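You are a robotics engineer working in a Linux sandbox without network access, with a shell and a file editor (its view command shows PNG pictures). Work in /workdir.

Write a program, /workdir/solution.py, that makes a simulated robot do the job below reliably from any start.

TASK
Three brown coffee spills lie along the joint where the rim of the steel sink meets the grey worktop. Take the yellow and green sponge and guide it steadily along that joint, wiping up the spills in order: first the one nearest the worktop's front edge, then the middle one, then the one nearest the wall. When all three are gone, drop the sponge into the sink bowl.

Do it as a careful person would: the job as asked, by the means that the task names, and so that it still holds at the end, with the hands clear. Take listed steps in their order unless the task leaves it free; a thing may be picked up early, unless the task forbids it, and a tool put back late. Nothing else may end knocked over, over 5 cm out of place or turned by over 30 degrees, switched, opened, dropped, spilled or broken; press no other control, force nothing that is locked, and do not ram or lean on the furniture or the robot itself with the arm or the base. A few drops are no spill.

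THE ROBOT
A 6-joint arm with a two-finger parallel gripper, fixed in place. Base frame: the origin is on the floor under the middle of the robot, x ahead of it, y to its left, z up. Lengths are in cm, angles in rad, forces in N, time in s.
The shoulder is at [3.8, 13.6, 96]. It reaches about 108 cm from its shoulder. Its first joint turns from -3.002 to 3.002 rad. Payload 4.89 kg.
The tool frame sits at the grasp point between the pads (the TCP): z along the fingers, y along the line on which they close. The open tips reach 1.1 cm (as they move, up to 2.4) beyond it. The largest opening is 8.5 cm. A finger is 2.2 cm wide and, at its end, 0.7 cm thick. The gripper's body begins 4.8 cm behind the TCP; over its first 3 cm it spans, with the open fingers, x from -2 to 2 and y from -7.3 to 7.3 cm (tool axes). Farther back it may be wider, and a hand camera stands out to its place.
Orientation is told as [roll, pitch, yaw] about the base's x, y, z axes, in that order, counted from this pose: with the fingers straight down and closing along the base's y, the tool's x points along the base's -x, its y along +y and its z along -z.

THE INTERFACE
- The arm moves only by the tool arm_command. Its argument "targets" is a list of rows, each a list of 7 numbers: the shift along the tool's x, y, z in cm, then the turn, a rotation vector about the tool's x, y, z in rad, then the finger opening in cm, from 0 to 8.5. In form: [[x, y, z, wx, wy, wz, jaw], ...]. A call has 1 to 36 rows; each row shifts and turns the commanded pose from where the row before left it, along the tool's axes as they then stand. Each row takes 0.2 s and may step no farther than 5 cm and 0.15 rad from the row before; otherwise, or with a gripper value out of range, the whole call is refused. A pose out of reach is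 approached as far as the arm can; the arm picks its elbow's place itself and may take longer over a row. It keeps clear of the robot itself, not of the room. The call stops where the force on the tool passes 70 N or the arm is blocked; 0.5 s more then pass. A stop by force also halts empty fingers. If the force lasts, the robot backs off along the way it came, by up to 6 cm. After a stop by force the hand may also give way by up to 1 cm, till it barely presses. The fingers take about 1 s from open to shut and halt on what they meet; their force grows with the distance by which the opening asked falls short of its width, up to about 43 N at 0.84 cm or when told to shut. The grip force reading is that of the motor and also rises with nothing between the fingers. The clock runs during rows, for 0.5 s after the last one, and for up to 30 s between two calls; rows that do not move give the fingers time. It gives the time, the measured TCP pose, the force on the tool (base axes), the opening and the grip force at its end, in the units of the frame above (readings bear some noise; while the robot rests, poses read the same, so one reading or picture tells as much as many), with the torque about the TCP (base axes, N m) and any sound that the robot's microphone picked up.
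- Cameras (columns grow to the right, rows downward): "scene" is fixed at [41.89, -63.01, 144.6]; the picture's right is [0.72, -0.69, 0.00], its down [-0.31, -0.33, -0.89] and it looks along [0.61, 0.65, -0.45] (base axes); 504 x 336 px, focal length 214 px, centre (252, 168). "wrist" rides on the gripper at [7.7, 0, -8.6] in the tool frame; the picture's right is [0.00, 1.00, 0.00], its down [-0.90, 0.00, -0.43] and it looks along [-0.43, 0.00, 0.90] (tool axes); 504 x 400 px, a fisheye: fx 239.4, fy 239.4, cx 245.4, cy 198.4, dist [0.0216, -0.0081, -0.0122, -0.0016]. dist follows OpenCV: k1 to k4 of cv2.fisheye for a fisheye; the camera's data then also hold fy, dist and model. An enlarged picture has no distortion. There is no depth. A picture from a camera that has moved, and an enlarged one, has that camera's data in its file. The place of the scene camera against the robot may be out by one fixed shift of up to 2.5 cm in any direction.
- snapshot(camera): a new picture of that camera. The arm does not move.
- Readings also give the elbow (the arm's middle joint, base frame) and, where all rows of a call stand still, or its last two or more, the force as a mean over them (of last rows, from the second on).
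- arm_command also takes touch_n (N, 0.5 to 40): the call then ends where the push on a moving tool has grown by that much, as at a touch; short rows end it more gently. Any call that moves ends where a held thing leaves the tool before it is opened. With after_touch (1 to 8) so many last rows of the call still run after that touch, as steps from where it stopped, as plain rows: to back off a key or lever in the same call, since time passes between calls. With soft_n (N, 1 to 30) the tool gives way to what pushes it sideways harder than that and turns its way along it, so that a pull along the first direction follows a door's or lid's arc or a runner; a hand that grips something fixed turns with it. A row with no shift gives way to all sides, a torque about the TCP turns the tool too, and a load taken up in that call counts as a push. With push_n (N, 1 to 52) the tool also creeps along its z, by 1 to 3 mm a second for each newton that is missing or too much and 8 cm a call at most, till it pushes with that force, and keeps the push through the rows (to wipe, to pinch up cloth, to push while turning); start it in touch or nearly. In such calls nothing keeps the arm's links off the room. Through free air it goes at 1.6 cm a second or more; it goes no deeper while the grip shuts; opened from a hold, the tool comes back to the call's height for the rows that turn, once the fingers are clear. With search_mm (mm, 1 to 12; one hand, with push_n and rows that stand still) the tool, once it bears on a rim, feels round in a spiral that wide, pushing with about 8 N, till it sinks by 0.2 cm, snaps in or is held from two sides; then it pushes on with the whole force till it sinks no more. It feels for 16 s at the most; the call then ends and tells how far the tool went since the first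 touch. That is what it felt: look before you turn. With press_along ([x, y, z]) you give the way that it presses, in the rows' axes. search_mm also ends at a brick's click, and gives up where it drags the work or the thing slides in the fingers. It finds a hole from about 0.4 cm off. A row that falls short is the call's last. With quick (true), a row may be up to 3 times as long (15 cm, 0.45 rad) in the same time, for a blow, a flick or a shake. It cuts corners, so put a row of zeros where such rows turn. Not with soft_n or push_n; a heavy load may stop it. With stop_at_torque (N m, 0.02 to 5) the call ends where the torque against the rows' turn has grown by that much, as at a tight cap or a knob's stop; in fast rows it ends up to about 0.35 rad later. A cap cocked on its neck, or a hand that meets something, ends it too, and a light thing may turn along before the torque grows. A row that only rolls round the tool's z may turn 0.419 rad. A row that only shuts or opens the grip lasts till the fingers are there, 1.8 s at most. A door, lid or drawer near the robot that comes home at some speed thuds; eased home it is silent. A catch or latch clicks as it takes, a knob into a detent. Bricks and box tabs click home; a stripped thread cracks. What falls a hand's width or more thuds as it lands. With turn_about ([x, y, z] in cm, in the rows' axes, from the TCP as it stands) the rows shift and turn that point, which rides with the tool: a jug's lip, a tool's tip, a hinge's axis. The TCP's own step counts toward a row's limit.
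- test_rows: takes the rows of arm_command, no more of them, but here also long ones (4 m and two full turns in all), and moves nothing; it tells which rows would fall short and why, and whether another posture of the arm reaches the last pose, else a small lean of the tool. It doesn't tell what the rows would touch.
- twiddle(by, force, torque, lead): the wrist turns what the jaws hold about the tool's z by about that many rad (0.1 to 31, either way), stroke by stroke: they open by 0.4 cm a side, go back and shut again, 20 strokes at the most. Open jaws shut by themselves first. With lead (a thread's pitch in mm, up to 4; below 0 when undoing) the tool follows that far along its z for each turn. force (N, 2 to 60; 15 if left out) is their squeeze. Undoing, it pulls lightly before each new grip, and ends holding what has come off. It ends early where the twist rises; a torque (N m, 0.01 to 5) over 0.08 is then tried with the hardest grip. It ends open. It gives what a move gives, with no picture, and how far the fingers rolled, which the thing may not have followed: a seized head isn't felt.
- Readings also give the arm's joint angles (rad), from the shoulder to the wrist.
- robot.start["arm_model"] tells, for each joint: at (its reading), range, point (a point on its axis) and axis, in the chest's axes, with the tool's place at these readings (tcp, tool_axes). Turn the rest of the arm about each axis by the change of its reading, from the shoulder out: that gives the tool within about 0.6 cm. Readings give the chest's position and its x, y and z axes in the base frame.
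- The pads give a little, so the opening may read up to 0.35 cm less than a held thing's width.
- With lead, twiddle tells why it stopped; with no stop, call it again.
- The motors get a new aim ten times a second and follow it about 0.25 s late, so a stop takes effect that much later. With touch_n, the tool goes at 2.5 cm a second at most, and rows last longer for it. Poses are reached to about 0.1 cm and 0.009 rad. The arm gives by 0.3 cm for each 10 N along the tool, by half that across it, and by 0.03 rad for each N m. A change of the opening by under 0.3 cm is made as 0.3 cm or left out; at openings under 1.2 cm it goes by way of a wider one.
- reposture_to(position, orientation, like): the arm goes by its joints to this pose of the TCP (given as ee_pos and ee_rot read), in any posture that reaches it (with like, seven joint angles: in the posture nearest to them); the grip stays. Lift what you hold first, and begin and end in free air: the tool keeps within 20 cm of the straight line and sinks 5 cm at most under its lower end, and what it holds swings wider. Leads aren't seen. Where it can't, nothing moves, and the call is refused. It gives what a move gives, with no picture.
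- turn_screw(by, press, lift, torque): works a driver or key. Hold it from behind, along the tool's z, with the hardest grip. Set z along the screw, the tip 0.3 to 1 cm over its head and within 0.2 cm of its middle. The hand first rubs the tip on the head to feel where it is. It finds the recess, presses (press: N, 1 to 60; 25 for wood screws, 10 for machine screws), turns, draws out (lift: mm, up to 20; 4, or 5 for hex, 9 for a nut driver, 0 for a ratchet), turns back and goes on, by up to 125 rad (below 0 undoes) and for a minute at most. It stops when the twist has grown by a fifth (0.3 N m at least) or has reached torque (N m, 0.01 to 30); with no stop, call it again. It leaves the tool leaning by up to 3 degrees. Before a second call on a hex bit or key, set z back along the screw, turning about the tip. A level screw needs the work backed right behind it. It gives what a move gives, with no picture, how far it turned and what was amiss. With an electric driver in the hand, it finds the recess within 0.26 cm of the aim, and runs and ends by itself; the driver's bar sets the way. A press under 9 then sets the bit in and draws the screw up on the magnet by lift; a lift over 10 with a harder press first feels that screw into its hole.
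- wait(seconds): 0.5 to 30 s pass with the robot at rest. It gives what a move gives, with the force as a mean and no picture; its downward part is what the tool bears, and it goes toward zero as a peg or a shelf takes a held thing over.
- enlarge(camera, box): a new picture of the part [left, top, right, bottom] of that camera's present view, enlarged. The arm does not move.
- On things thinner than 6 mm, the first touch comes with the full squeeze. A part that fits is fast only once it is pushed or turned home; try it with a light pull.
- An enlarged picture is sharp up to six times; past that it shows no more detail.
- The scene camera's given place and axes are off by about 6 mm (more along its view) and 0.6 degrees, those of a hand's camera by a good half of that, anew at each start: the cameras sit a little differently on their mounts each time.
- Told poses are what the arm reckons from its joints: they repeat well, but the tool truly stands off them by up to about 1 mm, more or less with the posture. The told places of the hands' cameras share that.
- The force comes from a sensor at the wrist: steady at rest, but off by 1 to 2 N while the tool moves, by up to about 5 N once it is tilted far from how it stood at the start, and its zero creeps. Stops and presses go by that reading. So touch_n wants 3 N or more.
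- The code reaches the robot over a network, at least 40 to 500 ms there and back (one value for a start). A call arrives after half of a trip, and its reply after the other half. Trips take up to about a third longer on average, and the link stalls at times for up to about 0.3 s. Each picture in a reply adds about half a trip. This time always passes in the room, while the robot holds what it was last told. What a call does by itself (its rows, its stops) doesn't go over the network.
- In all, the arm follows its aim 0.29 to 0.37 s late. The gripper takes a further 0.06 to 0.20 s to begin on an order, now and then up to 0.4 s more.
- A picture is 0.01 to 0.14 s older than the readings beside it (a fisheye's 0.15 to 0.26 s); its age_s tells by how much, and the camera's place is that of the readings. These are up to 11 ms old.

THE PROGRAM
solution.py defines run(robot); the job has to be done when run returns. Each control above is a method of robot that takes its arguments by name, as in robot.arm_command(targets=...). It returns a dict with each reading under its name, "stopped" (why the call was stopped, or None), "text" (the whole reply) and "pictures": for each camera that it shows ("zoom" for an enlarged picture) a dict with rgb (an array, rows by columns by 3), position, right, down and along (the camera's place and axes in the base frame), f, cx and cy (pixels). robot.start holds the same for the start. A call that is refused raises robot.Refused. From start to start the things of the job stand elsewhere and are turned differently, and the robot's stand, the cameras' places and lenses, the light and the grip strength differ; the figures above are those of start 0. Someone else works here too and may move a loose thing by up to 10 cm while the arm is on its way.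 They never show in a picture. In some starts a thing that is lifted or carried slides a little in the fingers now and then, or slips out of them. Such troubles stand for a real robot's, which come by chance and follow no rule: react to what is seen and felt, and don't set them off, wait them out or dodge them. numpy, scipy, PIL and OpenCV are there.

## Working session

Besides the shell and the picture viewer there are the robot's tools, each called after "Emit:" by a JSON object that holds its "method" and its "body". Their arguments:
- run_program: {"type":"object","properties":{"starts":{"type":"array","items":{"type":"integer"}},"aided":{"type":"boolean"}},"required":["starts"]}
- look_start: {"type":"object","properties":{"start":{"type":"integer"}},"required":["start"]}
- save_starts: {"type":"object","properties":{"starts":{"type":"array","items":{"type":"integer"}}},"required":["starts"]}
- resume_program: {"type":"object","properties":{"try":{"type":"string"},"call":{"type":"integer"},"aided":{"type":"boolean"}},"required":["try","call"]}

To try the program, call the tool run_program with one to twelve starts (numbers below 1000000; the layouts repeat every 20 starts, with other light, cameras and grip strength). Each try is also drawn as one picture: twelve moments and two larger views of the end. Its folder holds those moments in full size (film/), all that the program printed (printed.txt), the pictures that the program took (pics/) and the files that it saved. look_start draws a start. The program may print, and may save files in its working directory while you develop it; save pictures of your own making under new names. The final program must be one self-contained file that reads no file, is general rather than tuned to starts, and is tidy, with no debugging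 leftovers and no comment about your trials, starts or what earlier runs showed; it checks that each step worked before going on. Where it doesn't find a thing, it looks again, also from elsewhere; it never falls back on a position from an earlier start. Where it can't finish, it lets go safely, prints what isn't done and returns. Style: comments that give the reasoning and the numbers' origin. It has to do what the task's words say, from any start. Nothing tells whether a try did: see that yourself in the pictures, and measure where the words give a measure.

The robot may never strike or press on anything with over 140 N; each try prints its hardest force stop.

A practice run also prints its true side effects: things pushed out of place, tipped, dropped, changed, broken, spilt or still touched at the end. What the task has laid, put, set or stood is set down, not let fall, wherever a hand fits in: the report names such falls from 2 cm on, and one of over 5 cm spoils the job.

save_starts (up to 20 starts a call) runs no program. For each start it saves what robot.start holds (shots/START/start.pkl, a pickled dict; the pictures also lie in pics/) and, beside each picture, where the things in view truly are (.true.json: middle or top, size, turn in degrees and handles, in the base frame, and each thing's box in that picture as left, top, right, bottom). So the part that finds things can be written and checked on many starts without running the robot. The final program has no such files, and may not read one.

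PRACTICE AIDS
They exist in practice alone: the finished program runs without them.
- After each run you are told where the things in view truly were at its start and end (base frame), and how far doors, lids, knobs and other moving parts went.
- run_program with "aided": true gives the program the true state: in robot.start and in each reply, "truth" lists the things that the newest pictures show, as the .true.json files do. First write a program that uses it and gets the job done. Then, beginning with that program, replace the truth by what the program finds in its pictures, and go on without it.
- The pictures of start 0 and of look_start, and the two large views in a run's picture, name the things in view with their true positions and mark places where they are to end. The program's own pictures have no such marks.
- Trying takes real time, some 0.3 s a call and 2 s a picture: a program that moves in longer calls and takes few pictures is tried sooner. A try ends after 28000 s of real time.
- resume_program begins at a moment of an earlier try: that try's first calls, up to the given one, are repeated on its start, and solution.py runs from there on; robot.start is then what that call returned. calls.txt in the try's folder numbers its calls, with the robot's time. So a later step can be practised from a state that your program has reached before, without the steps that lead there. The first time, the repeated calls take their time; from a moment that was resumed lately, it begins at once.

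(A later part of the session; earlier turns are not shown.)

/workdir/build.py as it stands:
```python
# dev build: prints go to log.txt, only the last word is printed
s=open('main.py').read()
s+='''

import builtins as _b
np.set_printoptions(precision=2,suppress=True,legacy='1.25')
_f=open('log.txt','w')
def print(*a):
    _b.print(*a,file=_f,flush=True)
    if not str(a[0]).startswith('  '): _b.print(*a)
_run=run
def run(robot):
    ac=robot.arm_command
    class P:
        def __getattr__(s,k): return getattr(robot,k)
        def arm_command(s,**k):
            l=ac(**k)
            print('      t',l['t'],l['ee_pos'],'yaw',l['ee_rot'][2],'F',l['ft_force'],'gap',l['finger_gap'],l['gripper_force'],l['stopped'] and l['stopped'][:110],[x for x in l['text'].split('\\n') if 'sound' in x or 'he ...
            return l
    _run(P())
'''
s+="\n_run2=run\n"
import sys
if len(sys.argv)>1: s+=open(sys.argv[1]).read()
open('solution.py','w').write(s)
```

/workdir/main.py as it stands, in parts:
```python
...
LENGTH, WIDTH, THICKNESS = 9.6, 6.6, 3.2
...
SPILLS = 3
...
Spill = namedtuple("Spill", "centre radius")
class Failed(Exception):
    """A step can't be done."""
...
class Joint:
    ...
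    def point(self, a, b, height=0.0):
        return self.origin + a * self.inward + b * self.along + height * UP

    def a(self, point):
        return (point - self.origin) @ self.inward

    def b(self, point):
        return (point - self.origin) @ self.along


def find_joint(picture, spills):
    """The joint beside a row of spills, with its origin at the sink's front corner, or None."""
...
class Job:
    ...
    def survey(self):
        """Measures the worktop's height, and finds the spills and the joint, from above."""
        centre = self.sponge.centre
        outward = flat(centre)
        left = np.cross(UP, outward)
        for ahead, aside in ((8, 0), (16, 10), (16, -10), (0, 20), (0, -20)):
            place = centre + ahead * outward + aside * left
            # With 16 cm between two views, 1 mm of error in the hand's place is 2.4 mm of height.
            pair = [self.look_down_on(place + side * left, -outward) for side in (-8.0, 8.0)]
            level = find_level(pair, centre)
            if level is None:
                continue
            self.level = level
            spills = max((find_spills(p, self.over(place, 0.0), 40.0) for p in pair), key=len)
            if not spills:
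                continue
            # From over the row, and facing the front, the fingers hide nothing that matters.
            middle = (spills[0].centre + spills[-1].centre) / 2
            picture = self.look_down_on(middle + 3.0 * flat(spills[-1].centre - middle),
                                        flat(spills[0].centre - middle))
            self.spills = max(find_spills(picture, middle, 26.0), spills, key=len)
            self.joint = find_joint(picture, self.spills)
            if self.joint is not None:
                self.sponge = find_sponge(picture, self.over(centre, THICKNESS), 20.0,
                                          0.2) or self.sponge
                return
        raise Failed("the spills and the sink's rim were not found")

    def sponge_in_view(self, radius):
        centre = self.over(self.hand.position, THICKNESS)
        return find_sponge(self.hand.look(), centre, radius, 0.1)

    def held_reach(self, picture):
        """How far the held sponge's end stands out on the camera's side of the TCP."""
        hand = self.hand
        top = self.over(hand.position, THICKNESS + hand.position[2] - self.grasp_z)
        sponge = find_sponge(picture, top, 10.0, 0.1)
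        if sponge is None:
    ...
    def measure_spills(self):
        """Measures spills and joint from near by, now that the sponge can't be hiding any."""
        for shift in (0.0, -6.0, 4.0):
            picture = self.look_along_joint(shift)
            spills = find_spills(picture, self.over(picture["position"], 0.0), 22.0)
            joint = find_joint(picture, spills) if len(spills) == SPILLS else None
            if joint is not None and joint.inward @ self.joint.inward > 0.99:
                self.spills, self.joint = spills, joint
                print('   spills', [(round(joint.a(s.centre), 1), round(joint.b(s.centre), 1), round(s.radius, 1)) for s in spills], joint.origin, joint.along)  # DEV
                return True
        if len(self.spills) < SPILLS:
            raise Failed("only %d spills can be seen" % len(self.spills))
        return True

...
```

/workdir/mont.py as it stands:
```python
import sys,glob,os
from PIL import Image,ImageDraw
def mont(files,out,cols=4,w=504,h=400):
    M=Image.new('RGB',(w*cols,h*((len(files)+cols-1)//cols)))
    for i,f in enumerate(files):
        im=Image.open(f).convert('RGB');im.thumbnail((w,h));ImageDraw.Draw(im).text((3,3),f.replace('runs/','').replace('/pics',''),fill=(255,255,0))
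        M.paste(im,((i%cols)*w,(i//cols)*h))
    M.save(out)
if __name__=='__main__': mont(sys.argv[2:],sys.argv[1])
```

```bash
cd /workdir && python mont.py /tmp/m.png runs/009_start105/pics/*_wrist.png; ls runs/009_start105/pics/*_wrist.png | wc -l
```

```text
16
```

```bash
cd /workdir && python mont.py /tmp/m.png $(ls runs/009_start110/pics/*_wrist.png | tail -14); ls runs/009_start110/pics/*_wrist.png
```

```text
runs/009_start110/pics/000_wrist.png
runs/009_start110/pics/002_wrist.png
runs/009_start110/pics/005_wrist.png
runs/009_start110/pics/008_wrist.png
runs/009_start110/pics/024_wrist.png
runs/009_start110/pics/027_wrist.png
runs/009_start110/pics/032_wrist.png
runs/009_start110/pics/037_wrist.png
runs/009_start110/pics/039_wrist.png
runs/009_start110/pics/042_wrist.png
runs/009_start110/pics/044_wrist.png
runs/009_start110/pics/049_wrist.png
runs/009_start110/pics/052_wrist.png
runs/009_start110/pics/054_wrist.png
runs/009_start110/pics/059_wrist.png
runs/009_start110/pics/069_wrist.png
```

View /tmp/m.png

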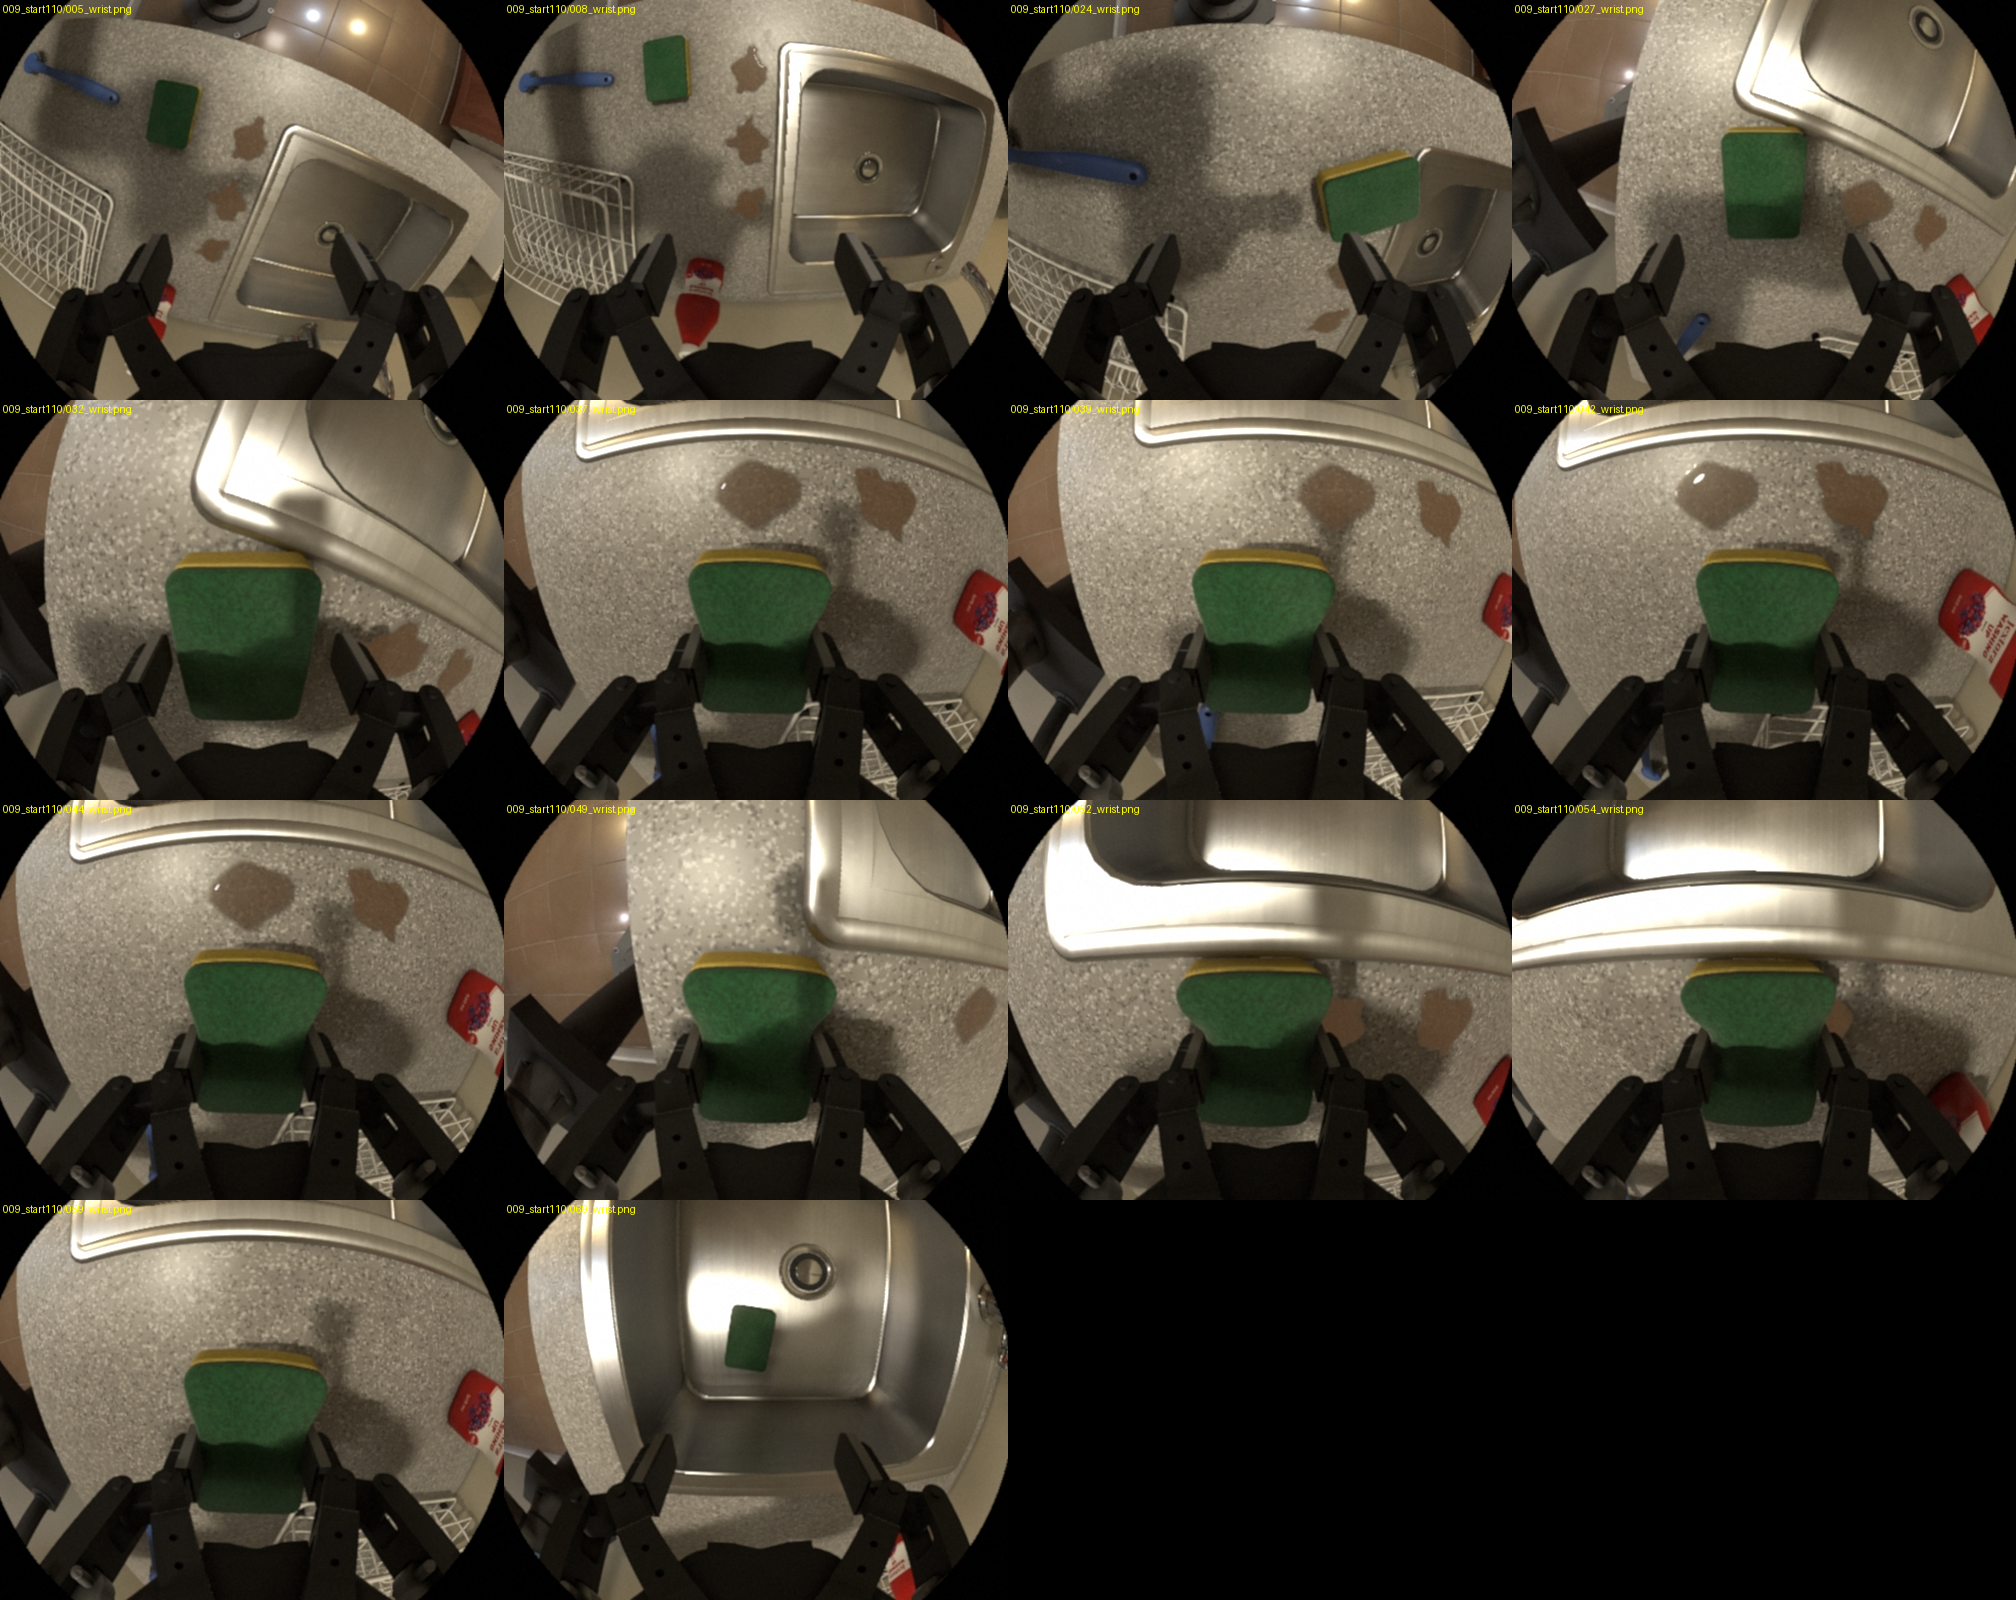

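```bash
cd /workdir && python - <<'E'
s=open('main.py').read()
def rep(a,b):
    global s
    assert s.count(a)==1,(a,s.count(a))
    s=s.replace(a,b)
rep('''                                          0.2) or self.sponge
                return
        raise Failed("the spills and the sink's rim were not found")
''','''                                          0.2) or self.sponge
                self.add_hidden_spill()
                return
        raise Failed("the spills and the sink's rim were not found")

    def add_hidden_spill(self):
        """A sponge that lies on the row hides a spill, and may soak it up as it is gripped."""
        joint, centre = self.joint, self.sponge.centre
        row = joint.a(self.spills[0].centre)
        if len(self.spills) < SPILLS and abs(joint.a(centre) - row) < LENGTH:
            self.spills.append(Spill(joint.point(row, joint.b(centre)), LENGTH / 2))
            self.spills.sort(key=lambda spill: joint.b(spill.centre))
''')
rep('''            joint = find_joint(picture, spills) if len(spills) == SPILLS else None
            if joint is not None and joint.inward @ self.joint.inward > 0.99:
                self.spills, self.joint = spills, joint
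                print('   spills', [(round(joint.a(s.centre), 1), round(joint.b(s.centre), 1), round(s.radius, 1)) for s in spills], joint.origin, joint.along)  # DEV
                return True
''','''            joint = find_joint(picture, max(spills, self.spills, key=len))
            if joint is not None and joint.inward @ self.joint.inward > 0.99:
                self.joint = joint
                print('   spills', [(round(joint.a(s.centre), 1), round(joint.b(s.centre), 1), round(s.radius, 1)) for s in spills], joint.origin, joint.along)  # DEV
                if len(spills) == SPILLS:
                    self.spills = spills
                    return True
''')
open('main.py','w').write(s)
E
cat > scen.py <<'E'
SCEN={
 120:('move',0,-32,-17.5,20),
 121:('move',0,-35,-11,50),
 122:('move',0,-48,-12,0),
 123:('move',3,-42,-27,90),
 124:('move',4,-42,-14,10),
 125:('move',4,-49,-20,90),
 126:('held',(2,'slide',0.0,1.0,0.0,0.0)),
 127:('held',(4,'slide',0.0,-1.2,0.8,0.0)),
 128:('held',(4,'slide',0.0,0.0,0.3,0.3)),
 129:('held',(7,'slide',0.1,2.5,0.0,0.0)),
 130:('offset',(1,2,3,4),4.0),
 131:('move',3,-42,-15,0,1.1),
}
E
python build.py inj.py
```

```text
(no output)
```

Emit:
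{"method": "run_program", "body": {"starts": [120,121,122,123,124,125,126,127,128,129,130,131], "aided": true}}

```text
start 120: the program ran to its end; ended at 114 s after 59 calls; force stops 0; side effects: none; picture: runs/010_start120/film.png
truly, at the start (base frame, cm): sponge middle [50.1, -15.3, 92.6]; sink bowl middle [93.8, 2.6, 75.2], turned -135.0 degrees; dish brush middle [32.6, -29.3, 93.0], turned -147.0 degrees; dish rack middle [48.2, -56.2, 97.3], turned -147.0 degrees; washing-up liquid middle [79.3, -39.2, 102.2], turned -147.0 degrees
truly, at the end (base frame, cm): sponge middle [81.5, -2.0, 75.6]; sink bowl middle [93.8, 2.6, 75.2], turned -135.0 degrees; tap spout middle [104.8, -8.4, 118.2], turned to 0.0 degrees (shut 0.0, open 60.0); washing-up liquid middle [79.3, -39.2, 102.2], turned -147.0 degrees
truly, parts that move: tap spout turns from 0 (shut) to 60 (open) degrees: 0 at the start, 0 to 0 on the way, 0 at the end; tap lever turns from 0 (shut) to 40 (open) degrees: 0 at the start, 0 to 0 on the way, 0 at the end; right sink unit sink cupboard door turns from 0 (shut) to 94 (open) degrees: 0 at the start, 0 to 0 on the way, 0 at the end
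scenario ('move', 0, -32, -17.5, 20)
INJECT moved to -32 -17.5 20
Done: the three spills are wiped up and the sponge lies in the bowl.

start 121: the program ran to its end; ended at 122 s after 49 calls; force stops 0; side effects: none; picture: runs/010_start121/film.png
truly, at the start (base frame, cm): sponge middle [52.0, -12.9, 92.6]; sink bowl middle [93.8, 2.6, 75.2], turned -135.0 degrees; dish brush middle [32.6, -29.3, 93.0], turned -147.0 degrees; dish rack middle [48.2, -56.2, 97.3], turned -147.0 degrees; washing-up liquid middle [79.3, -39.2, 102.2], turned -147.0 degrees
truly, at the end (base frame, cm): sponge middle [81.8, -1.5, 75.6]; sink bowl middle [93.8, 2.6, 75.2], turned -135.0 degrees; tap spout middle [104.8, -8.4, 118.2], turned to 0.0 degrees (shut 0.0, open 60.0); washing-up liquid middle [79.3, -39.2, 102.2], turned -147.0 degrees
truly, parts that move: tap spout turns from 0 (shut) to 60 (open) degrees: 0 at the start, 0 to 0 on the way, 0 at the end; tap lever turns from 0 (shut) to 40 (open) degrees: 0 at the start, 0 to 0 on the way, 0 at the end; right sink unit sink cupboard door turns from 0 (shut) to 94 (open) degrees: 0 at the start, 0 to 0 on the way, 0 at the end
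scenario ('move', 0, -35, -11, 50)
INJECT moved to -35 -11 50
Done: the three spills are wiped up and the sponge lies in the bowl.

start 122: the program ran to its end; ended at 114 s after 50 calls; force stops 0; side effects: none; picture: runs/010_start122/film.png
truly, at the start (base frame, cm): sponge middle [54.3, -25.7, 92.6]; sink bowl middle [97.3, -8.0, 75.2], turned -135.0 degrees
truly, at the end (base frame, cm): sponge middle [86.2, -11.6, 75.6]; sink bowl middle [97.3, -8.0, 75.2], turned -135.0 degrees; tap spout middle [108.3, -19.0, 118.2], turned to 0.0 degrees (shut 0.0, open 60.0); washing-up liquid middle [82.8, -49.8, 102.2], turned -147.0 degrees
truly, parts that move: tap spout turns from 0 (shut) to 60 (open) degrees: 0 at the start, 0 to 0 on the way, 0 at the end; tap lever turns from 0 (shut) to 40 (open) degrees: 0 at the start, 0 to 0 on the way, 0 at the end
scenario ('move', 0, -48, -12, 0)
INJECT moved to -48 -12 0
Done: the three spills are wiped up and the sponge lies in the bowl.

start 123: the program ran to its end; ended at 120 s after 52 calls; force stops 0; side effects: none; picture: runs/010_start123/film.png
truly, at the start (base frame, cm): sponge middle [57.3, -20.6, 92.6]; sink bowl middle [100.8, -4.5, 75.2], turned -135.0 degrees; dish brush middle [39.7, -36.4, 93.0], turned -147.0 degrees; dish rack middle [55.2, -63.3, 97.3], turned -147.0 degrees
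truly, at the end (base frame, cm): sponge middle [89.1, -8.5, 75.6]; sink bowl middle [100.8, -4.5, 75.2], turned -135.0 degrees; tap spout middle [111.8, -15.5, 118.2], turned to 0.0 degrees (shut 0.0, open 60.0); washing-up liquid middle [86.4, -46.3, 102.2], turned -147.0 degrees
truly, parts that move: tap spout turns from 0 (shut) to 60 (open) degrees: 0 at the start, 0 to 0 on the way, 0 at the end; tap lever turns from 0 (shut) to 40 (open) degrees: 0 at the start, 0 to 0 on the way, 0 at the end; right sink unit sink cupboard door turns from 0 (shut) to 94 (open) degrees: 0 at the start, 0 to 0 on the way, 0 at the end
scenario ('move', 3, -42, -27, 90)
INJECT moved to -42 -27 90
Done: the three spills are wiped up and the sponge lies in the bowl.

start 124: the program ran to its end; ended at 104 s after 53 calls; force stops 0; side effects: none; picture: runs/010_start124/film.png
truly, at the start (base frame, cm): sponge middle [57.1, -21.4, 92.6]; sink bowl middle [100.8, -4.4, 75.2], turned -135.0 degrees; dish brush middle [39.7, -36.4, 93.0], turned -147.0 degrees
truly, at the end (base frame, cm): sponge middle [88.2, -8.0, 75.6]; sink bowl middle [100.8, -4.4, 75.2], turned -135.0 degrees; tap spout middle [111.8, -15.4, 118.2], turned to 0.0 degrees (shut 0.0, open 60.0); washing-up liquid middle [86.4, -46.3, 102.2], turned -147.0 degrees
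truly, parts that move: tap spout turns from 0 (shut) to 60 (open) degrees: 0 at the start, 0 to 0 on the way, 0 at the end; tap lever turns from 0 (shut) to 40 (open) degrees: 0 at the start, 0 to 0 on the way, 0 at the end; right sink unit sink cupboard door turns from 0 (shut) to 94 (open) degrees: 0 at the start, 0 to 0 on the way, 0 at the end
scenario ('move', 4, -42, -14, 10)
INJECT moved to -42 -14 10
Done: the three spills are wiped up and the sponge lies in the bowl.

start 125: the program ran to its end; ended at 125 s after 59 calls; force stops 0; side effects: none; picture: runs/010_start125/film.png
truly, at the start (base frame, cm): sponge middle [52.5, -20.9, 92.6]; sink bowl middle [93.8, -4.5, 75.2], turned -135.0 degrees; dish brush middle [32.6, -36.4, 93.0], turned -147.0 degrees; dish rack middle [48.2, -63.3, 97.3], turned -147.0 degrees
truly, at the end (base frame, cm): sponge middle [82.5, -7.4, 75.6]; sink bowl middle [93.8, -4.5, 75.2], turned -135.0 degrees; tap spout middle [104.8, -15.5, 118.2], turned to 0.0 degrees (shut 0.0, open 60.0); washing-up liquid middle [79.3, -46.3, 102.2], turned -147.0 degrees
truly, parts that move: tap spout turns from 0 (shut) to 60 (open) degrees: 0 at the start, 0 to 0 on the way, 0 at the end; tap lever turns from 0 (shut) to 40 (open) degrees: 0 at the start, 0 to 0 on the way, 0 at the end
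scenario ('move', 4, -49, -20, 90)
INJECT moved to -49 -20 90
Done: the three spills are wiped up and the sponge lies in the bowl.

start 126: the program ran to its end; ended at 105 s after 46 calls; force stops 0; side effects: none; picture: runs/010_start126/film.png
truly, at the start (base frame, cm): sponge middle [51.8, -20.8, 92.6]; sink bowl middle [93.8, -4.4, 75.2], turned -135.0 degrees
truly, at the end (base frame, cm): sponge middle [81.8, -8.7, 75.6]; sink bowl middle [93.8, -4.4, 75.2], turned -135.0 degrees; tap spout middle [104.8, -15.4, 118.2], turned to 0.0 degrees (shut 0.0, open 60.0); washing-up liquid middle [79.3, -46.3, 102.2], turned -147.0 degrees
truly, parts that move: tap spout turns from 0 (shut) to 60 (open) degrees: 0 at the start, 0 to 0 on the way, 0 at the end; tap lever turns from 0 (shut) to 40 (open) degrees: 0 at the start, 0 to 0 on the way, 0 at the end
scenario ('held', (2, 'slide', 0.0, 1.0, 0.0, 0.0))
INJECT slide at [-40.8 -18.3   9.9]
Done: the three spills are wiped up and the sponge lies in the bowl.

start 127: the program ran to its end; ended at 93 s after 46 calls; force stops 0; side effects: none; picture: runs/010_start127/film.png
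truly, at the start (base frame, cm): sponge middle [44.6, -20.2, 92.6]; sink bowl middle [86.7, -4.5, 75.2], turned -135.0 degrees; washing-up liquid middle [72.2, -46.3, 102.2], turned -147.0 degrees; dish brush middle [25.5, -36.4, 93.0], turned -147.0 degrees
truly, at the end (base frame, cm): sponge middle [74.5, -7.6, 75.6]; sink bowl middle [86.7, -4.5, 75.2], turned -135.0 degrees; tap spout middle [97.7, -15.5, 118.2], turned to 0.0 degrees (shut 0.0, open 60.0); washing-up liquid middle [72.2, -46.3, 102.2], turned -147.0 degrees
truly, parts that move: tap spout turns from 0 (shut) to 60 (open) degrees: 0 at the start, 0 to 0 on the way, 0 at the end; tap lever turns from 0 (shut) to 40 (open) degrees: 0 at the start, 0 to 0 on the way, 0 at the end
scenario ('held', (4, 'slide', 0.0, -1.2, 0.8, 0.0))
INJECT slide at [-38.2  -6.5  11.3]
Done: the three spills are wiped up and the sponge lies in the bowl.

start 128: the program ran to its end; ended at 130 s after 63 calls; force stops 0; side effects: none; picture: runs/010_start128/film.png
truly, at the start (base frame, cm): sponge middle [55.2, -19.7, 92.6]; sink bowl middle [97.3, -0.9, 75.2], turned -135.0 degrees
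truly, at the end (base frame, cm): sponge middle [86.2, -3.7, 75.6]; sink bowl middle [97.3, -0.9, 75.2], turned -135.0 degrees; tap spout middle [108.3, -11.9, 118.2], turned to 0.0 degrees (shut 0.0, open 60.0); washing-up liquid middle [82.8, -42.8, 102.2], turned -147.0 degrees
truly, parts that move: tap spout turns from 0 (shut) to 60 (open) degrees: 0 at the start, 0 to 0 on the way, 0 at the end; tap lever turns from 0 (shut) to 40 (open) degrees: 0 at the start, 0 to 0 on the way, 0 at the end
scenario ('held', (4, 'slide', 0.0, 0.0, 0.3, 0.3))
INJECT slide at [-38.5  -6.7  10.3]
The sponge slipped.
Done: the three spills are wiped up and the sponge lies in the bowl.

start 129: the program ran to its end; ended at 152 s after 67 calls; force stops 0; side effects: none; picture: runs/010_start129/film.png
truly, at the start (base frame, cm): sponge middle [49.1, -19.6, 92.6]; sink bowl middle [90.2, -0.9, 75.2], turned -135.0 degrees; tap spout middle [101.2, -11.9, 118.2], turned to 0.0 degrees (shut 0.0, open 60.0)
truly, at the end (base frame, cm): sponge middle [79.1, -3.7, 75.6]; sink bowl middle [90.2, -0.9, 75.2], turned -135.0 degrees; tap spout middle [101.2, -11.9, 118.2], turned to 0.0 degrees (shut 0.0, open 60.0); washing-up liquid middle [75.7, -42.8, 102.2], turned -147.0 degrees
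truly, parts that move: tap spout turns from 0 (shut) to 60 (open) degrees: 0 at the start, 0 to 0 on the way, 0 at the end; tap lever turns from 0 (shut) to 40 (open) degrees: 0 at the start, 0 to 0 on the way, 0 at the end
scenario ('held', (7, 'slide', 0.1, 2.5, 0.0, 0.0))
INJECT slide at [-31.8 -21.5   3.3]
The sponge slipped.
Done: the three spills are wiped up and the sponge lies in the bowl.

start 130: the program ran to its end; ended at 122 s after 49 calls; force stops 0; side effects: none; picture: runs/010_start130/film.png
truly, at the start (base frame, cm): sponge middle [46.5, -25.6, 92.6]; sink bowl middle [90.2, -8.0, 75.2], turned -135.0 degrees; washing-up liquid middle [75.8, -49.8, 102.2], turned -147.0 degrees
truly, at the end (base frame, cm): sponge middle [79.2, -11.1, 75.6]; sink bowl middle [90.2, -8.0, 75.2], turned -135.0 degrees; tap spout middle [101.2, -19.0, 118.2], turned to 0.0 degrees (shut 0.0, open 60.0); washing-up liquid middle [75.8, -49.8, 102.2], turned -147.0 degrees
truly, parts that move: tap spout turns from 0 (shut) to 60 (open) degrees: 0 at the start, 0 to 0 on the way, 0 at the end; tap lever turns from 0 (shut) to 40 (open) degrees: 0 at the start, 0 to 0 on the way, 0 at the end; right sink unit sink cupboard door turns from 0 (shut) to 94 (open) degrees: 0 at the start, 0 to 0 on the way, 0 at the end
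scenario ('offset', (1, 2, 3, 4), 4.0)
Done: the three spills are wiped up and the sponge lies in the bowl.

start 131: the program ran to its end; ended at 128 s after 55 calls; force stops 0; side effects: none; picture: runs/010_start131/film.png
truly, at the start (base frame, cm): sponge middle [45.2, -22.3, 92.6]; sink bowl middle [86.7, -4.5, 75.2], turned -135.0 degrees; dish brush middle [25.5, -36.4, 93.0], turned -147.0 degrees; dish rack middle [41.1, -63.3, 97.3], turned -147.0 degrees
truly, at the end (base frame, cm): sponge middle [75.2, -7.1, 75.6]; sink bowl middle [86.7, -4.5, 75.2], turned -135.0 degrees; tap spout middle [97.7, -15.5, 118.2], turned to 0.0 degrees (shut 0.0, open 60.0); washing-up liquid middle [72.2, -46.3, 102.2], turned -147.0 degrees
truly, parts that move: tap spout turns from 0 (shut) to 60 (open) degrees: 0 at the start, 0 to 0 on the way, 0 at the end; tap lever turns from 0 (shut) to 40 (open) degrees: 0 at the start, 0 to 0 on the way, 0 at the end
scenario ('move', 3, -42, -15, 0, 1.1)
INJECT moved to -42 -15 0
Done: the three spills are wiped up and the sponge lies in the bowl.
```

```bash
cd /workdir && for s in 120 121 124 125 126 127 128 129 130 131; do echo == $s; grep -vE '^      (t |true)' runs/010_start$s/log.txt | sed -e 's/Sponge(centre=array//; s/axis=array//' | sed -E 's/([0-9]\.[0-9]{2})[0-9]+/\1/g' | cut -c1-120; done; grep true runs/010_start131/log.txt; python - <<'E'
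import glob
from mont import mont
f=[]
for s in (120,121,125,127,128,129,130,131):
    p=sorted(glob.glob(f'runs/010_start{s}/pics/*_wrist.png'));f.append(p[-2])
f+=sorted(glob.glob('runs/010_start130/pics/*_wrist.png'))[-11:-3]
mont(f,'/tmp/m.png')
E
```

```text
== 120
scenario ('move', 0, -32, -17.5, 20)
INJECT moved to -32 -17.5 20
   hover ([58.7 , -8.08, 94.2 ]), ([0.42, 0.91, 0.  ]), length=9.21, width=6.27)
   felt 90.9 91.0
   between ([58.75, -8.05, 94.2 ]), ([0.43, 0.9 , 0.  ]), length=9.17, width=6.27)
   spills [(-4.2, 15.6, 2.9), (-4.1, 26.2, 3.6)] [58.96 -1.45 91.  ] [ 0.71 -0.7   0.  ]
   spills [(-4.2, 15.5, 3.0), (-4.0, 26.2, 3.5)] [58.96 -1.45 91.  ] [ 0.71 -0.7   0.  ]
   spills [(-4.4, 15.7, 2.8), (-4.1, 26.2, 3.7)] [58.96 -1.45 91.  ] [ 0.71 -0.7   0.  ]
   left [(-3.4, 4.8), (-3.4, 15.8), (-3.4, 26.4)]
   held 4.95 0.0 8.7 5.7
   pressed 0.04 [-0.5, 0.6, 5.1]
   held 4.74 0.0 9.2 6.2
   held 4.67 0.0 9.4 6.2
   rest None -0.10 [-3.7, 2.3, 5.8]
   held 4.6 0.01 9.5 6.3
   rest None -0.14 [-3.4, 2.2, 5.1]
   left []
   bowl ([84.06,  0.72, 94.2 ]), ([0.71, 0.71, 0.  ]), length=4.45, width=3.04)
Done: the three spills are wiped up and the sponge lies in the bowl.
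== 121
scenario ('move', 0, -35, -11, 50)
INJECT moved to -35 -11 50
   hover ([ 61.32, -14.46,  94.1 ]), ([-0.08,  1.  ,  0.  ]), length=9.30, width=6.25)
   felt 90.99 90.9
   between ([ 61.42, -14.4 ,  94.1 ]), ([-0.08,  1.  ,  0.  ]), length=9.30, width=6.26)
   spills [(-4.2, 4.2, 2.2), (-4.2, 16.0, 2.5), (-4.0, 26.2, 3.7)] [59.2  -1.17 90.9 ] [ 0.71 -0.71  0.  ]
   left [(-4.2, 4.2), (-4.2, 16.0), (-4.0, 26.2)]
   held 4.96 0.03 8.8 5.7
   pressed 0.0 [0.1, 0.0, 5.2]
   held 4.74 0.0 9.4 6.2
   held 4.6 0.0 9.6 6.3
   rest None -0.21 [-3.7, 2.8, 6.0]
   held 4.6 0.0 9.7 6.3
   rest None -0.19 [-4.0, 2.2, 6.0]
   left []
   bowl ([84.41,  1.16, 94.1 ]), ([0.71, 0.71, 0.  ]), length=4.45, width=2.96)
Done: the three spills are wiped up and the sponge lies in the bowl.
== 124
scenario ('move', 4, -42, -14, 10)
INJECT moved to -42 -14 10
   hover ([ 57.19, -21.86,  94.5 ]), ([0.79, 0.61, 0.  ]), length=9.32, width=6.30)
   hover ([ 61.27, -24.62,  94.5 ]), ([0.58, 0.81, 0.  ]), length=9.26, width=6.24)
   hover ([ 61.49, -24.64,  94.5 ]), ([0.58, 0.82, 0.  ]), length=9.31, width=6.29)
   felt 91.01 91.3
   between ([ 61.56, -24.48,  94.5 ]), ([0.58, 0.81, 0.  ]), length=9.24, width=6.19)
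   spills [(-4.3, 4.2, 4.1), (-4.2, 15.3, 2.9), (-4.1, 26.0, 3.6)] [66.59 -8.82 91.3 ] [ 0.71 -0.71  0.  ]
   left [(-4.3, 4.2), (-4.2, 15.3), (-4.1, 26.0)]
   held 5.02 0.0 8.7 5.6
   pressed -0.01 [0.5, 0.0, 4.7]
   held 4.81 0.01 9.3 6.1
   held 4.67 0.01 9.5 6.3
   rest None -0.18 [-2.4, 2.6, 6.2]
   held 4.67 0.01 9.5 6.2
   rest None -0.18 [-2.9, 2.3, 6.4]
   left []
   bowl ([91.29, -6.1 , 94.5 ]), ([0.71, 0.71, 0.  ]), length=4.45, width=3.04)
Done: the three spills are wiped up and the sponge lies in the bowl.
== 125
scenario ('move', 4, -49, -20, 90)
INJECT moved to -49 -20 90
   hover ([ 52.22, -20.45,  95.  ]), ([-0.53,  0.85,  0.  ]), length=9.25, width=6.27)
   felt 91.79 91.8
   between ([ 44.84, -24.35,  95.  ]), ([-0.71,  0.71,  0.  ]), length=9.05, width=6.43)
   hover ([ 44.68, -24.52,  95.  ]), ([-0.71,  0.71,  0.  ]), length=9.19, width=6.36)
   hover ([ 44.44, -24.73,  95.  ]), ([-0.71,  0.71,  0.  ]), length=9.12, width=6.22)
   felt 90.98 91.8
   between ([ 44.4 , -24.59,  95.  ]), ([-0.71,  0.71,  0.  ]), length=9.12, width=6.08)
   spills [(-4.1, 4.4, 2.6), (-4.2, 15.4, 2.9), (-4.1, 26.0, 3.6)] [59.61 -7.97 91.8 ] [ 0.71 -0.71  0.  ]
   left [(-4.1, 4.4), (-4.2, 15.4), (-4.1, 26.0)]
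   held 4.89 0.01 8.6 5.5
   pressed 0.01 [-0.3, 0.3, 4.7]
   held 4.68 0.01 9.3 6.0
   held 4.55 0.02 9.7 6.3
   rest None -0.25 [-3.1, 2.7, 5.9]
   held 4.56 0.02 9.7 6.2
   rest None -0.21 [-2.3, 3.1, 5.9]
   left []
   bowl ([85.09, -4.9 , 95.  ]), ([0.71, 0.71, 0.  ]), length=4.38, width=3.04)
Done: the three spills are wiped up and the sponge lies in the bowl.
== 126
scenario ('held', (2, 'slide', 0.0, 1.0, 0.0, 0.0))
   hover ([ 52.  , -20.38,  94.3 ]), ([0.3 , 0.95, 0.  ]), length=9.22, width=6.23)
   felt 90.96 91.1
   between ([ 52.04, -20.25,  94.3 ]), ([0.32, 0.95, 0.  ]), length=9.10, width=6.19)
INJECT slide at [-40.8 -18.3   9.9]
   regrip 4.7
   spills [(-4.1, 4.2, 2.4), (-4.2, 15.4, 2.9), (-4.1, 26.0, 3.6)] [59.67 -8.18 91.1 ] [ 0.71 -0.71  0.  ]
   left [(-4.1, 4.2), (-4.2, 15.4), (-4.1, 26.0)]
   held 4.17 0.0 8.3 5.2
   pressed 0.29 [0.2, 0.4, 4.9]
   held 3.96 0.01 8.9 5.7
   held 3.82 0.01 9.2 5.9
   rest None 0.12 [-2.9, 2.3, 5.4]
   held 3.89 0.01 9.1 5.8
   rest None 0.14 [-2.6, 3.3, 5.7]
   left []
   bowl ([84.88, -5.7 , 94.3 ]), ([0.71, 0.71, 0.  ]), length=4.38, width=2.96)
Done: the three spills are wiped up and the sponge lies in the bowl.
== 127
scenario ('held', (4, 'slide', 0.0, -1.2, 0.8, 0.0))
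   hover ([ 44.51, -19.39,  95.5 ]), ([-0.06,  1.  ,  0.  ]), length=9.16, width=6.21)
   felt 91.03 92.3
   between ([ 44.56, -19.29,  95.5 ]), ([-0.06,  1.  ,  0.  ]), length=9.11, width=6.21)
   spills [(-4.3, 4.6, 3.0), (-4.2, 15.6, 2.9), (-4.1, 26.2, 3.6)] [52.61 -7.67 92.3 ] [ 0.71 -0.71  0.  ]
   left [(-4.3, 4.6), (-4.2, 15.6), (-4.1, 26.2)]
   held 4.88 0.0 8.6 5.5
INJECT slide at [-38.2  -6.5  11.3]
   regrip 3.3
   fell out
   pressed 0.42 [-0.7, 1.0, 4.1]
   held 5.46 0.09 8.7 6.0
   held 5.26 0.04 10.0 6.5
   rest None -0.28 [-2.7, 2.7, 5.5]
   held 5.18 0.04 10.2 6.6
   rest None -0.42 [-2.8, 2.3, 5.8]
   left []
   bowl ([77.67, -4.79, 95.5 ]), ([0.51, 0.86, 0.  ]), length=4.23, width=2.94)
Done: the three spills are wiped up and the sponge lies in the bowl.
== 128
scenario ('held', (4, 'slide', 0.0, 0.0, 0.3, 0.3))
   hover ([ 54.76, -19.85,  94.5 ]), ([-0.86,  0.51,  0.  ]), length=9.24, width=6.31)
   felt 90.99 91.3
   between ([ 54.76, -19.82,  94.5 ]), ([-0.86,  0.51,  0.  ]), length=9.26, width=6.24)
   spills [(-4.1, 4.4, 2.6), (-4.2, 15.6, 2.9), (-4.1, 26.2, 3.7)] [62.73 -4.28 91.3 ] [ 0.71 -0.7   0.  ]
   left [(-4.1, 4.4), (-4.2, 15.6), (-4.1, 26.2)]
   held 4.88 0.0 8.6 5.5
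INJECT slide at [-38.5  -6.7  10.3]
   regrip 4.3
   pressed 0.71 [-2.3, -1.9, 4.2]
The sponge slipped.
   hover ([57.4, -7.1, 94.5]), ([0.73, 0.68, 0.  ]), length=9.26, width=6.29)
   felt 90.99 91.3
   between ([57.42, -7.05, 94.5 ]), ([0.73, 0.68, 0.  ]), length=9.26, width=6.25)
   left [(-4.1, 4.4), (-4.2, 15.6), (-4.1, 26.2)]
   held 5.02 0.0 8.8 5.6
   pressed -0.05 [-0.2, 0.3, 5.0]
   held 4.74 0.0 9.3 6.1
   held 4.66 0.01 9.8 6.3
   rest None -0.21 [-3.8, 2.6, 5.9]
   held 4.6 0.01 9.7 6.2
   rest None -0.25 [-4.0, 2.5, 6.1]
   left []
   bowl ([88.36, -1.2 , 94.5 ]), ([0.71, 0.71, 0.  ]), length=4.38, width=2.96)
Done: the three spills are wiped up and the sponge lies in the bowl.
== 129
scenario ('held', (7, 'slide', 0.1, 2.5, 0.0, 0.0))
   hover ([ 49.47, -19.45,  94.8 ]), ([0.82, 0.58, 0.  ]), length=9.34, width=6.31)
   felt 91.07 91.6
   between ([ 49.53, -19.41,  94.8 ]), ([0.82, 0.57, 0.  ]), length=9.33, width=6.25)
   spills [(-4.1, 4.5, 2.3), (-4.2, 15.5, 2.9), (-4.1, 26.1, 3.6)] [56.02 -4.55 91.6 ] [ 0.71 -0.7   0.  ]
   left [(-4.1, 4.5), (-4.2, 15.5), (-4.1, 26.1)]
   held 5.02 0.01 8.8 5.5
   pressed 0.03 [-0.7, 0.2, 5.1]
   held 4.81 0.01 9.3 6.0
INJECT slide at [-31.8 -21.5   3.3]
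   regrip 4.9
   held 2.05 0.0 10.0 6.6
The sponge slipped.
   hover ([ 58.79, -17.93,  94.8 ]), ([0.71, 0.71, 0.  ]), length=9.26, width=6.22)
   felt 91.07 91.6
   between ([ 58.82, -17.83,  94.8 ]), ([0.72, 0.7 , 0.  ]), length=9.26, width=6.20)
   left [(-2.1, 4.6), (-4.2, 15.5), (-4.1, 26.1)]
   held 5.02 0.0 8.8 5.6
   pressed -0.06 [-0.6, 0.0, 4.9]
   held 4.81 0.0 9.4 6.1
   held 4.74 0.01 9.8 6.2
   rest None -0.21 [-3.2, 2.8, 5.8]
   held 4.74 0.0 9.7 6.2
   rest None -0.20 [-3.6, 2.5, 5.7]
   left []
   bowl ([81.62, -1.43, 94.8 ]), ([0.71, 0.71, 0.  ]), length=4.45, width=3.04)
Done: the three spills are wiped up and the sponge lies in the bowl.
== 130
scenario ('offset', (1, 2, 3, 4), 4.0)
   hover ([ 46.4 , -25.53,  94.5 ]), ([-0.74,  0.67,  0.  ]), length=9.09, width=6.14)
   felt 91.0 91.3
   between ([ 46.25, -25.37,  94.5 ]), ([-0.74,  0.67,  0.  ]), length=8.93, width=6.01)
   spills [(-4.3, 4.4, 3.2), (-4.2, 15.2, 2.8), (-4.1, 25.8, 3.6)] [ 55.73 -12.03  91.3 ] [ 0.72 -0.7   0.  ]
   left [(-4.3, 4.4), (-4.2, 15.2), (-4.1, 25.8)]
   held 4.95 0.01 8.6 5.4
   pressed 0.01 [0.0, 0.2, 5.3]
   held 4.74 0.01 9.0 5.9
   held 4.6 0.01 9.3 6.1
   rest [ 56.21 -16.92  91.3 ] -0.17 [-2.9, 2.5, 5.7]
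   held 4.61 0.0 9.3 6.0
   rest [ 56.44 -17.    91.3 ] -0.14 [-2.8, 2.6, 6.0]
   held 4.54 0.01 9.3 6.1
   rest [ 56.64 -16.98  91.3 ] -0.20 [-2.6, 3.0, 5.7]
   held 4.58 0.01 9.3 6.0
   rest None -0.20 [-3.8, 2.6, 6.2]
   held 4.59 0.0 9.3 6.0
   rest None -0.18 [-2.8, 2.1, 5.9]
   left []
   bowl ([81.43, -8.93, 94.5 ]), ([0.71, 0.71, 0.  ]), length=4.31, width=2.96)
Done: the three spills are wiped up and the sponge lies in the bowl.
== 131
scenario ('move', 3, -42, -15, 0, 1.1)
   tilted [ 46.4  -23.58  96.98] None
INJECT moved to -42 -15 0
   hover ([ 43.14, -20.83,  94.2 ]), ([0.69, 0.72, 0.  ]), length=9.25, width=6.29)
   hover ([ 43.32, -20.34,  94.2 ]), ([0.7 , 0.72, 0.  ]), length=9.20, width=6.24)
   felt 90.98 91.0
   between ([ 43.37, -20.3 ,  94.2 ]), ([0.71, 0.71, 0.  ]), length=9.12, width=6.15)
   spills [(-4.1, 4.4, 2.6), (-4.2, 15.6, 2.9), (-4.1, 26.2, 3.5)] [51.83 -7.92 91.  ] [ 0.71 -0.7   0.  ]
   left [(-4.1, 4.4), (-4.2, 15.6), (-4.1, 26.2)]
   held 4.88 0.0 8.6 5.6
   pressed 0.09 [0.0, 0.5, 5.5]
   held 4.67 0.0 9.1 6.0
   held 4.6 0.0 9.4 6.1
   rest None -0.09 [-2.7, 2.1, 5.6]
   held 4.53 0.01 9.4 6.2
   rest None -0.12 [-2.9, 1.7, 6.2]
   left []
   bowl ([77.25, -4.64, 94.2 ]), ([0.71, 0.71, 0.  ]), length=4.38, width=2.96)
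Done: the three spills are wiped up and the sponge lies in the bowl.
      true sponge [-41.9 -16.8   1.6] top 94.2
      true sponge [-41.9 -16.8   1.6] top 94.2
      true sponge [-41.9 -16.8   1.6] top 94.2
      true sponge [-42.  -19.1   1.6] top 94.2
      true sponge [-42.  -19.1   1.6] top 94.2
      true sponge [-42.  -19.1   1.6] top 94.2
      true sponge [-39.5  -6.6   7.8] top 100.6
      true sponge [-38.9  -6.9   7.8] top 100.5
      true sponge [-32.  -23.7   1.6] top 94.2
      true sponge [-31.7 -10.8   1.6] top 94.3
      true sponge [-31.7   0.8   1.6] top 94.3
      true sponge [-39.   -6.9   7.7] top 100.5
      true sponge [-10.   -6.3 -15.4] top 77.2
```

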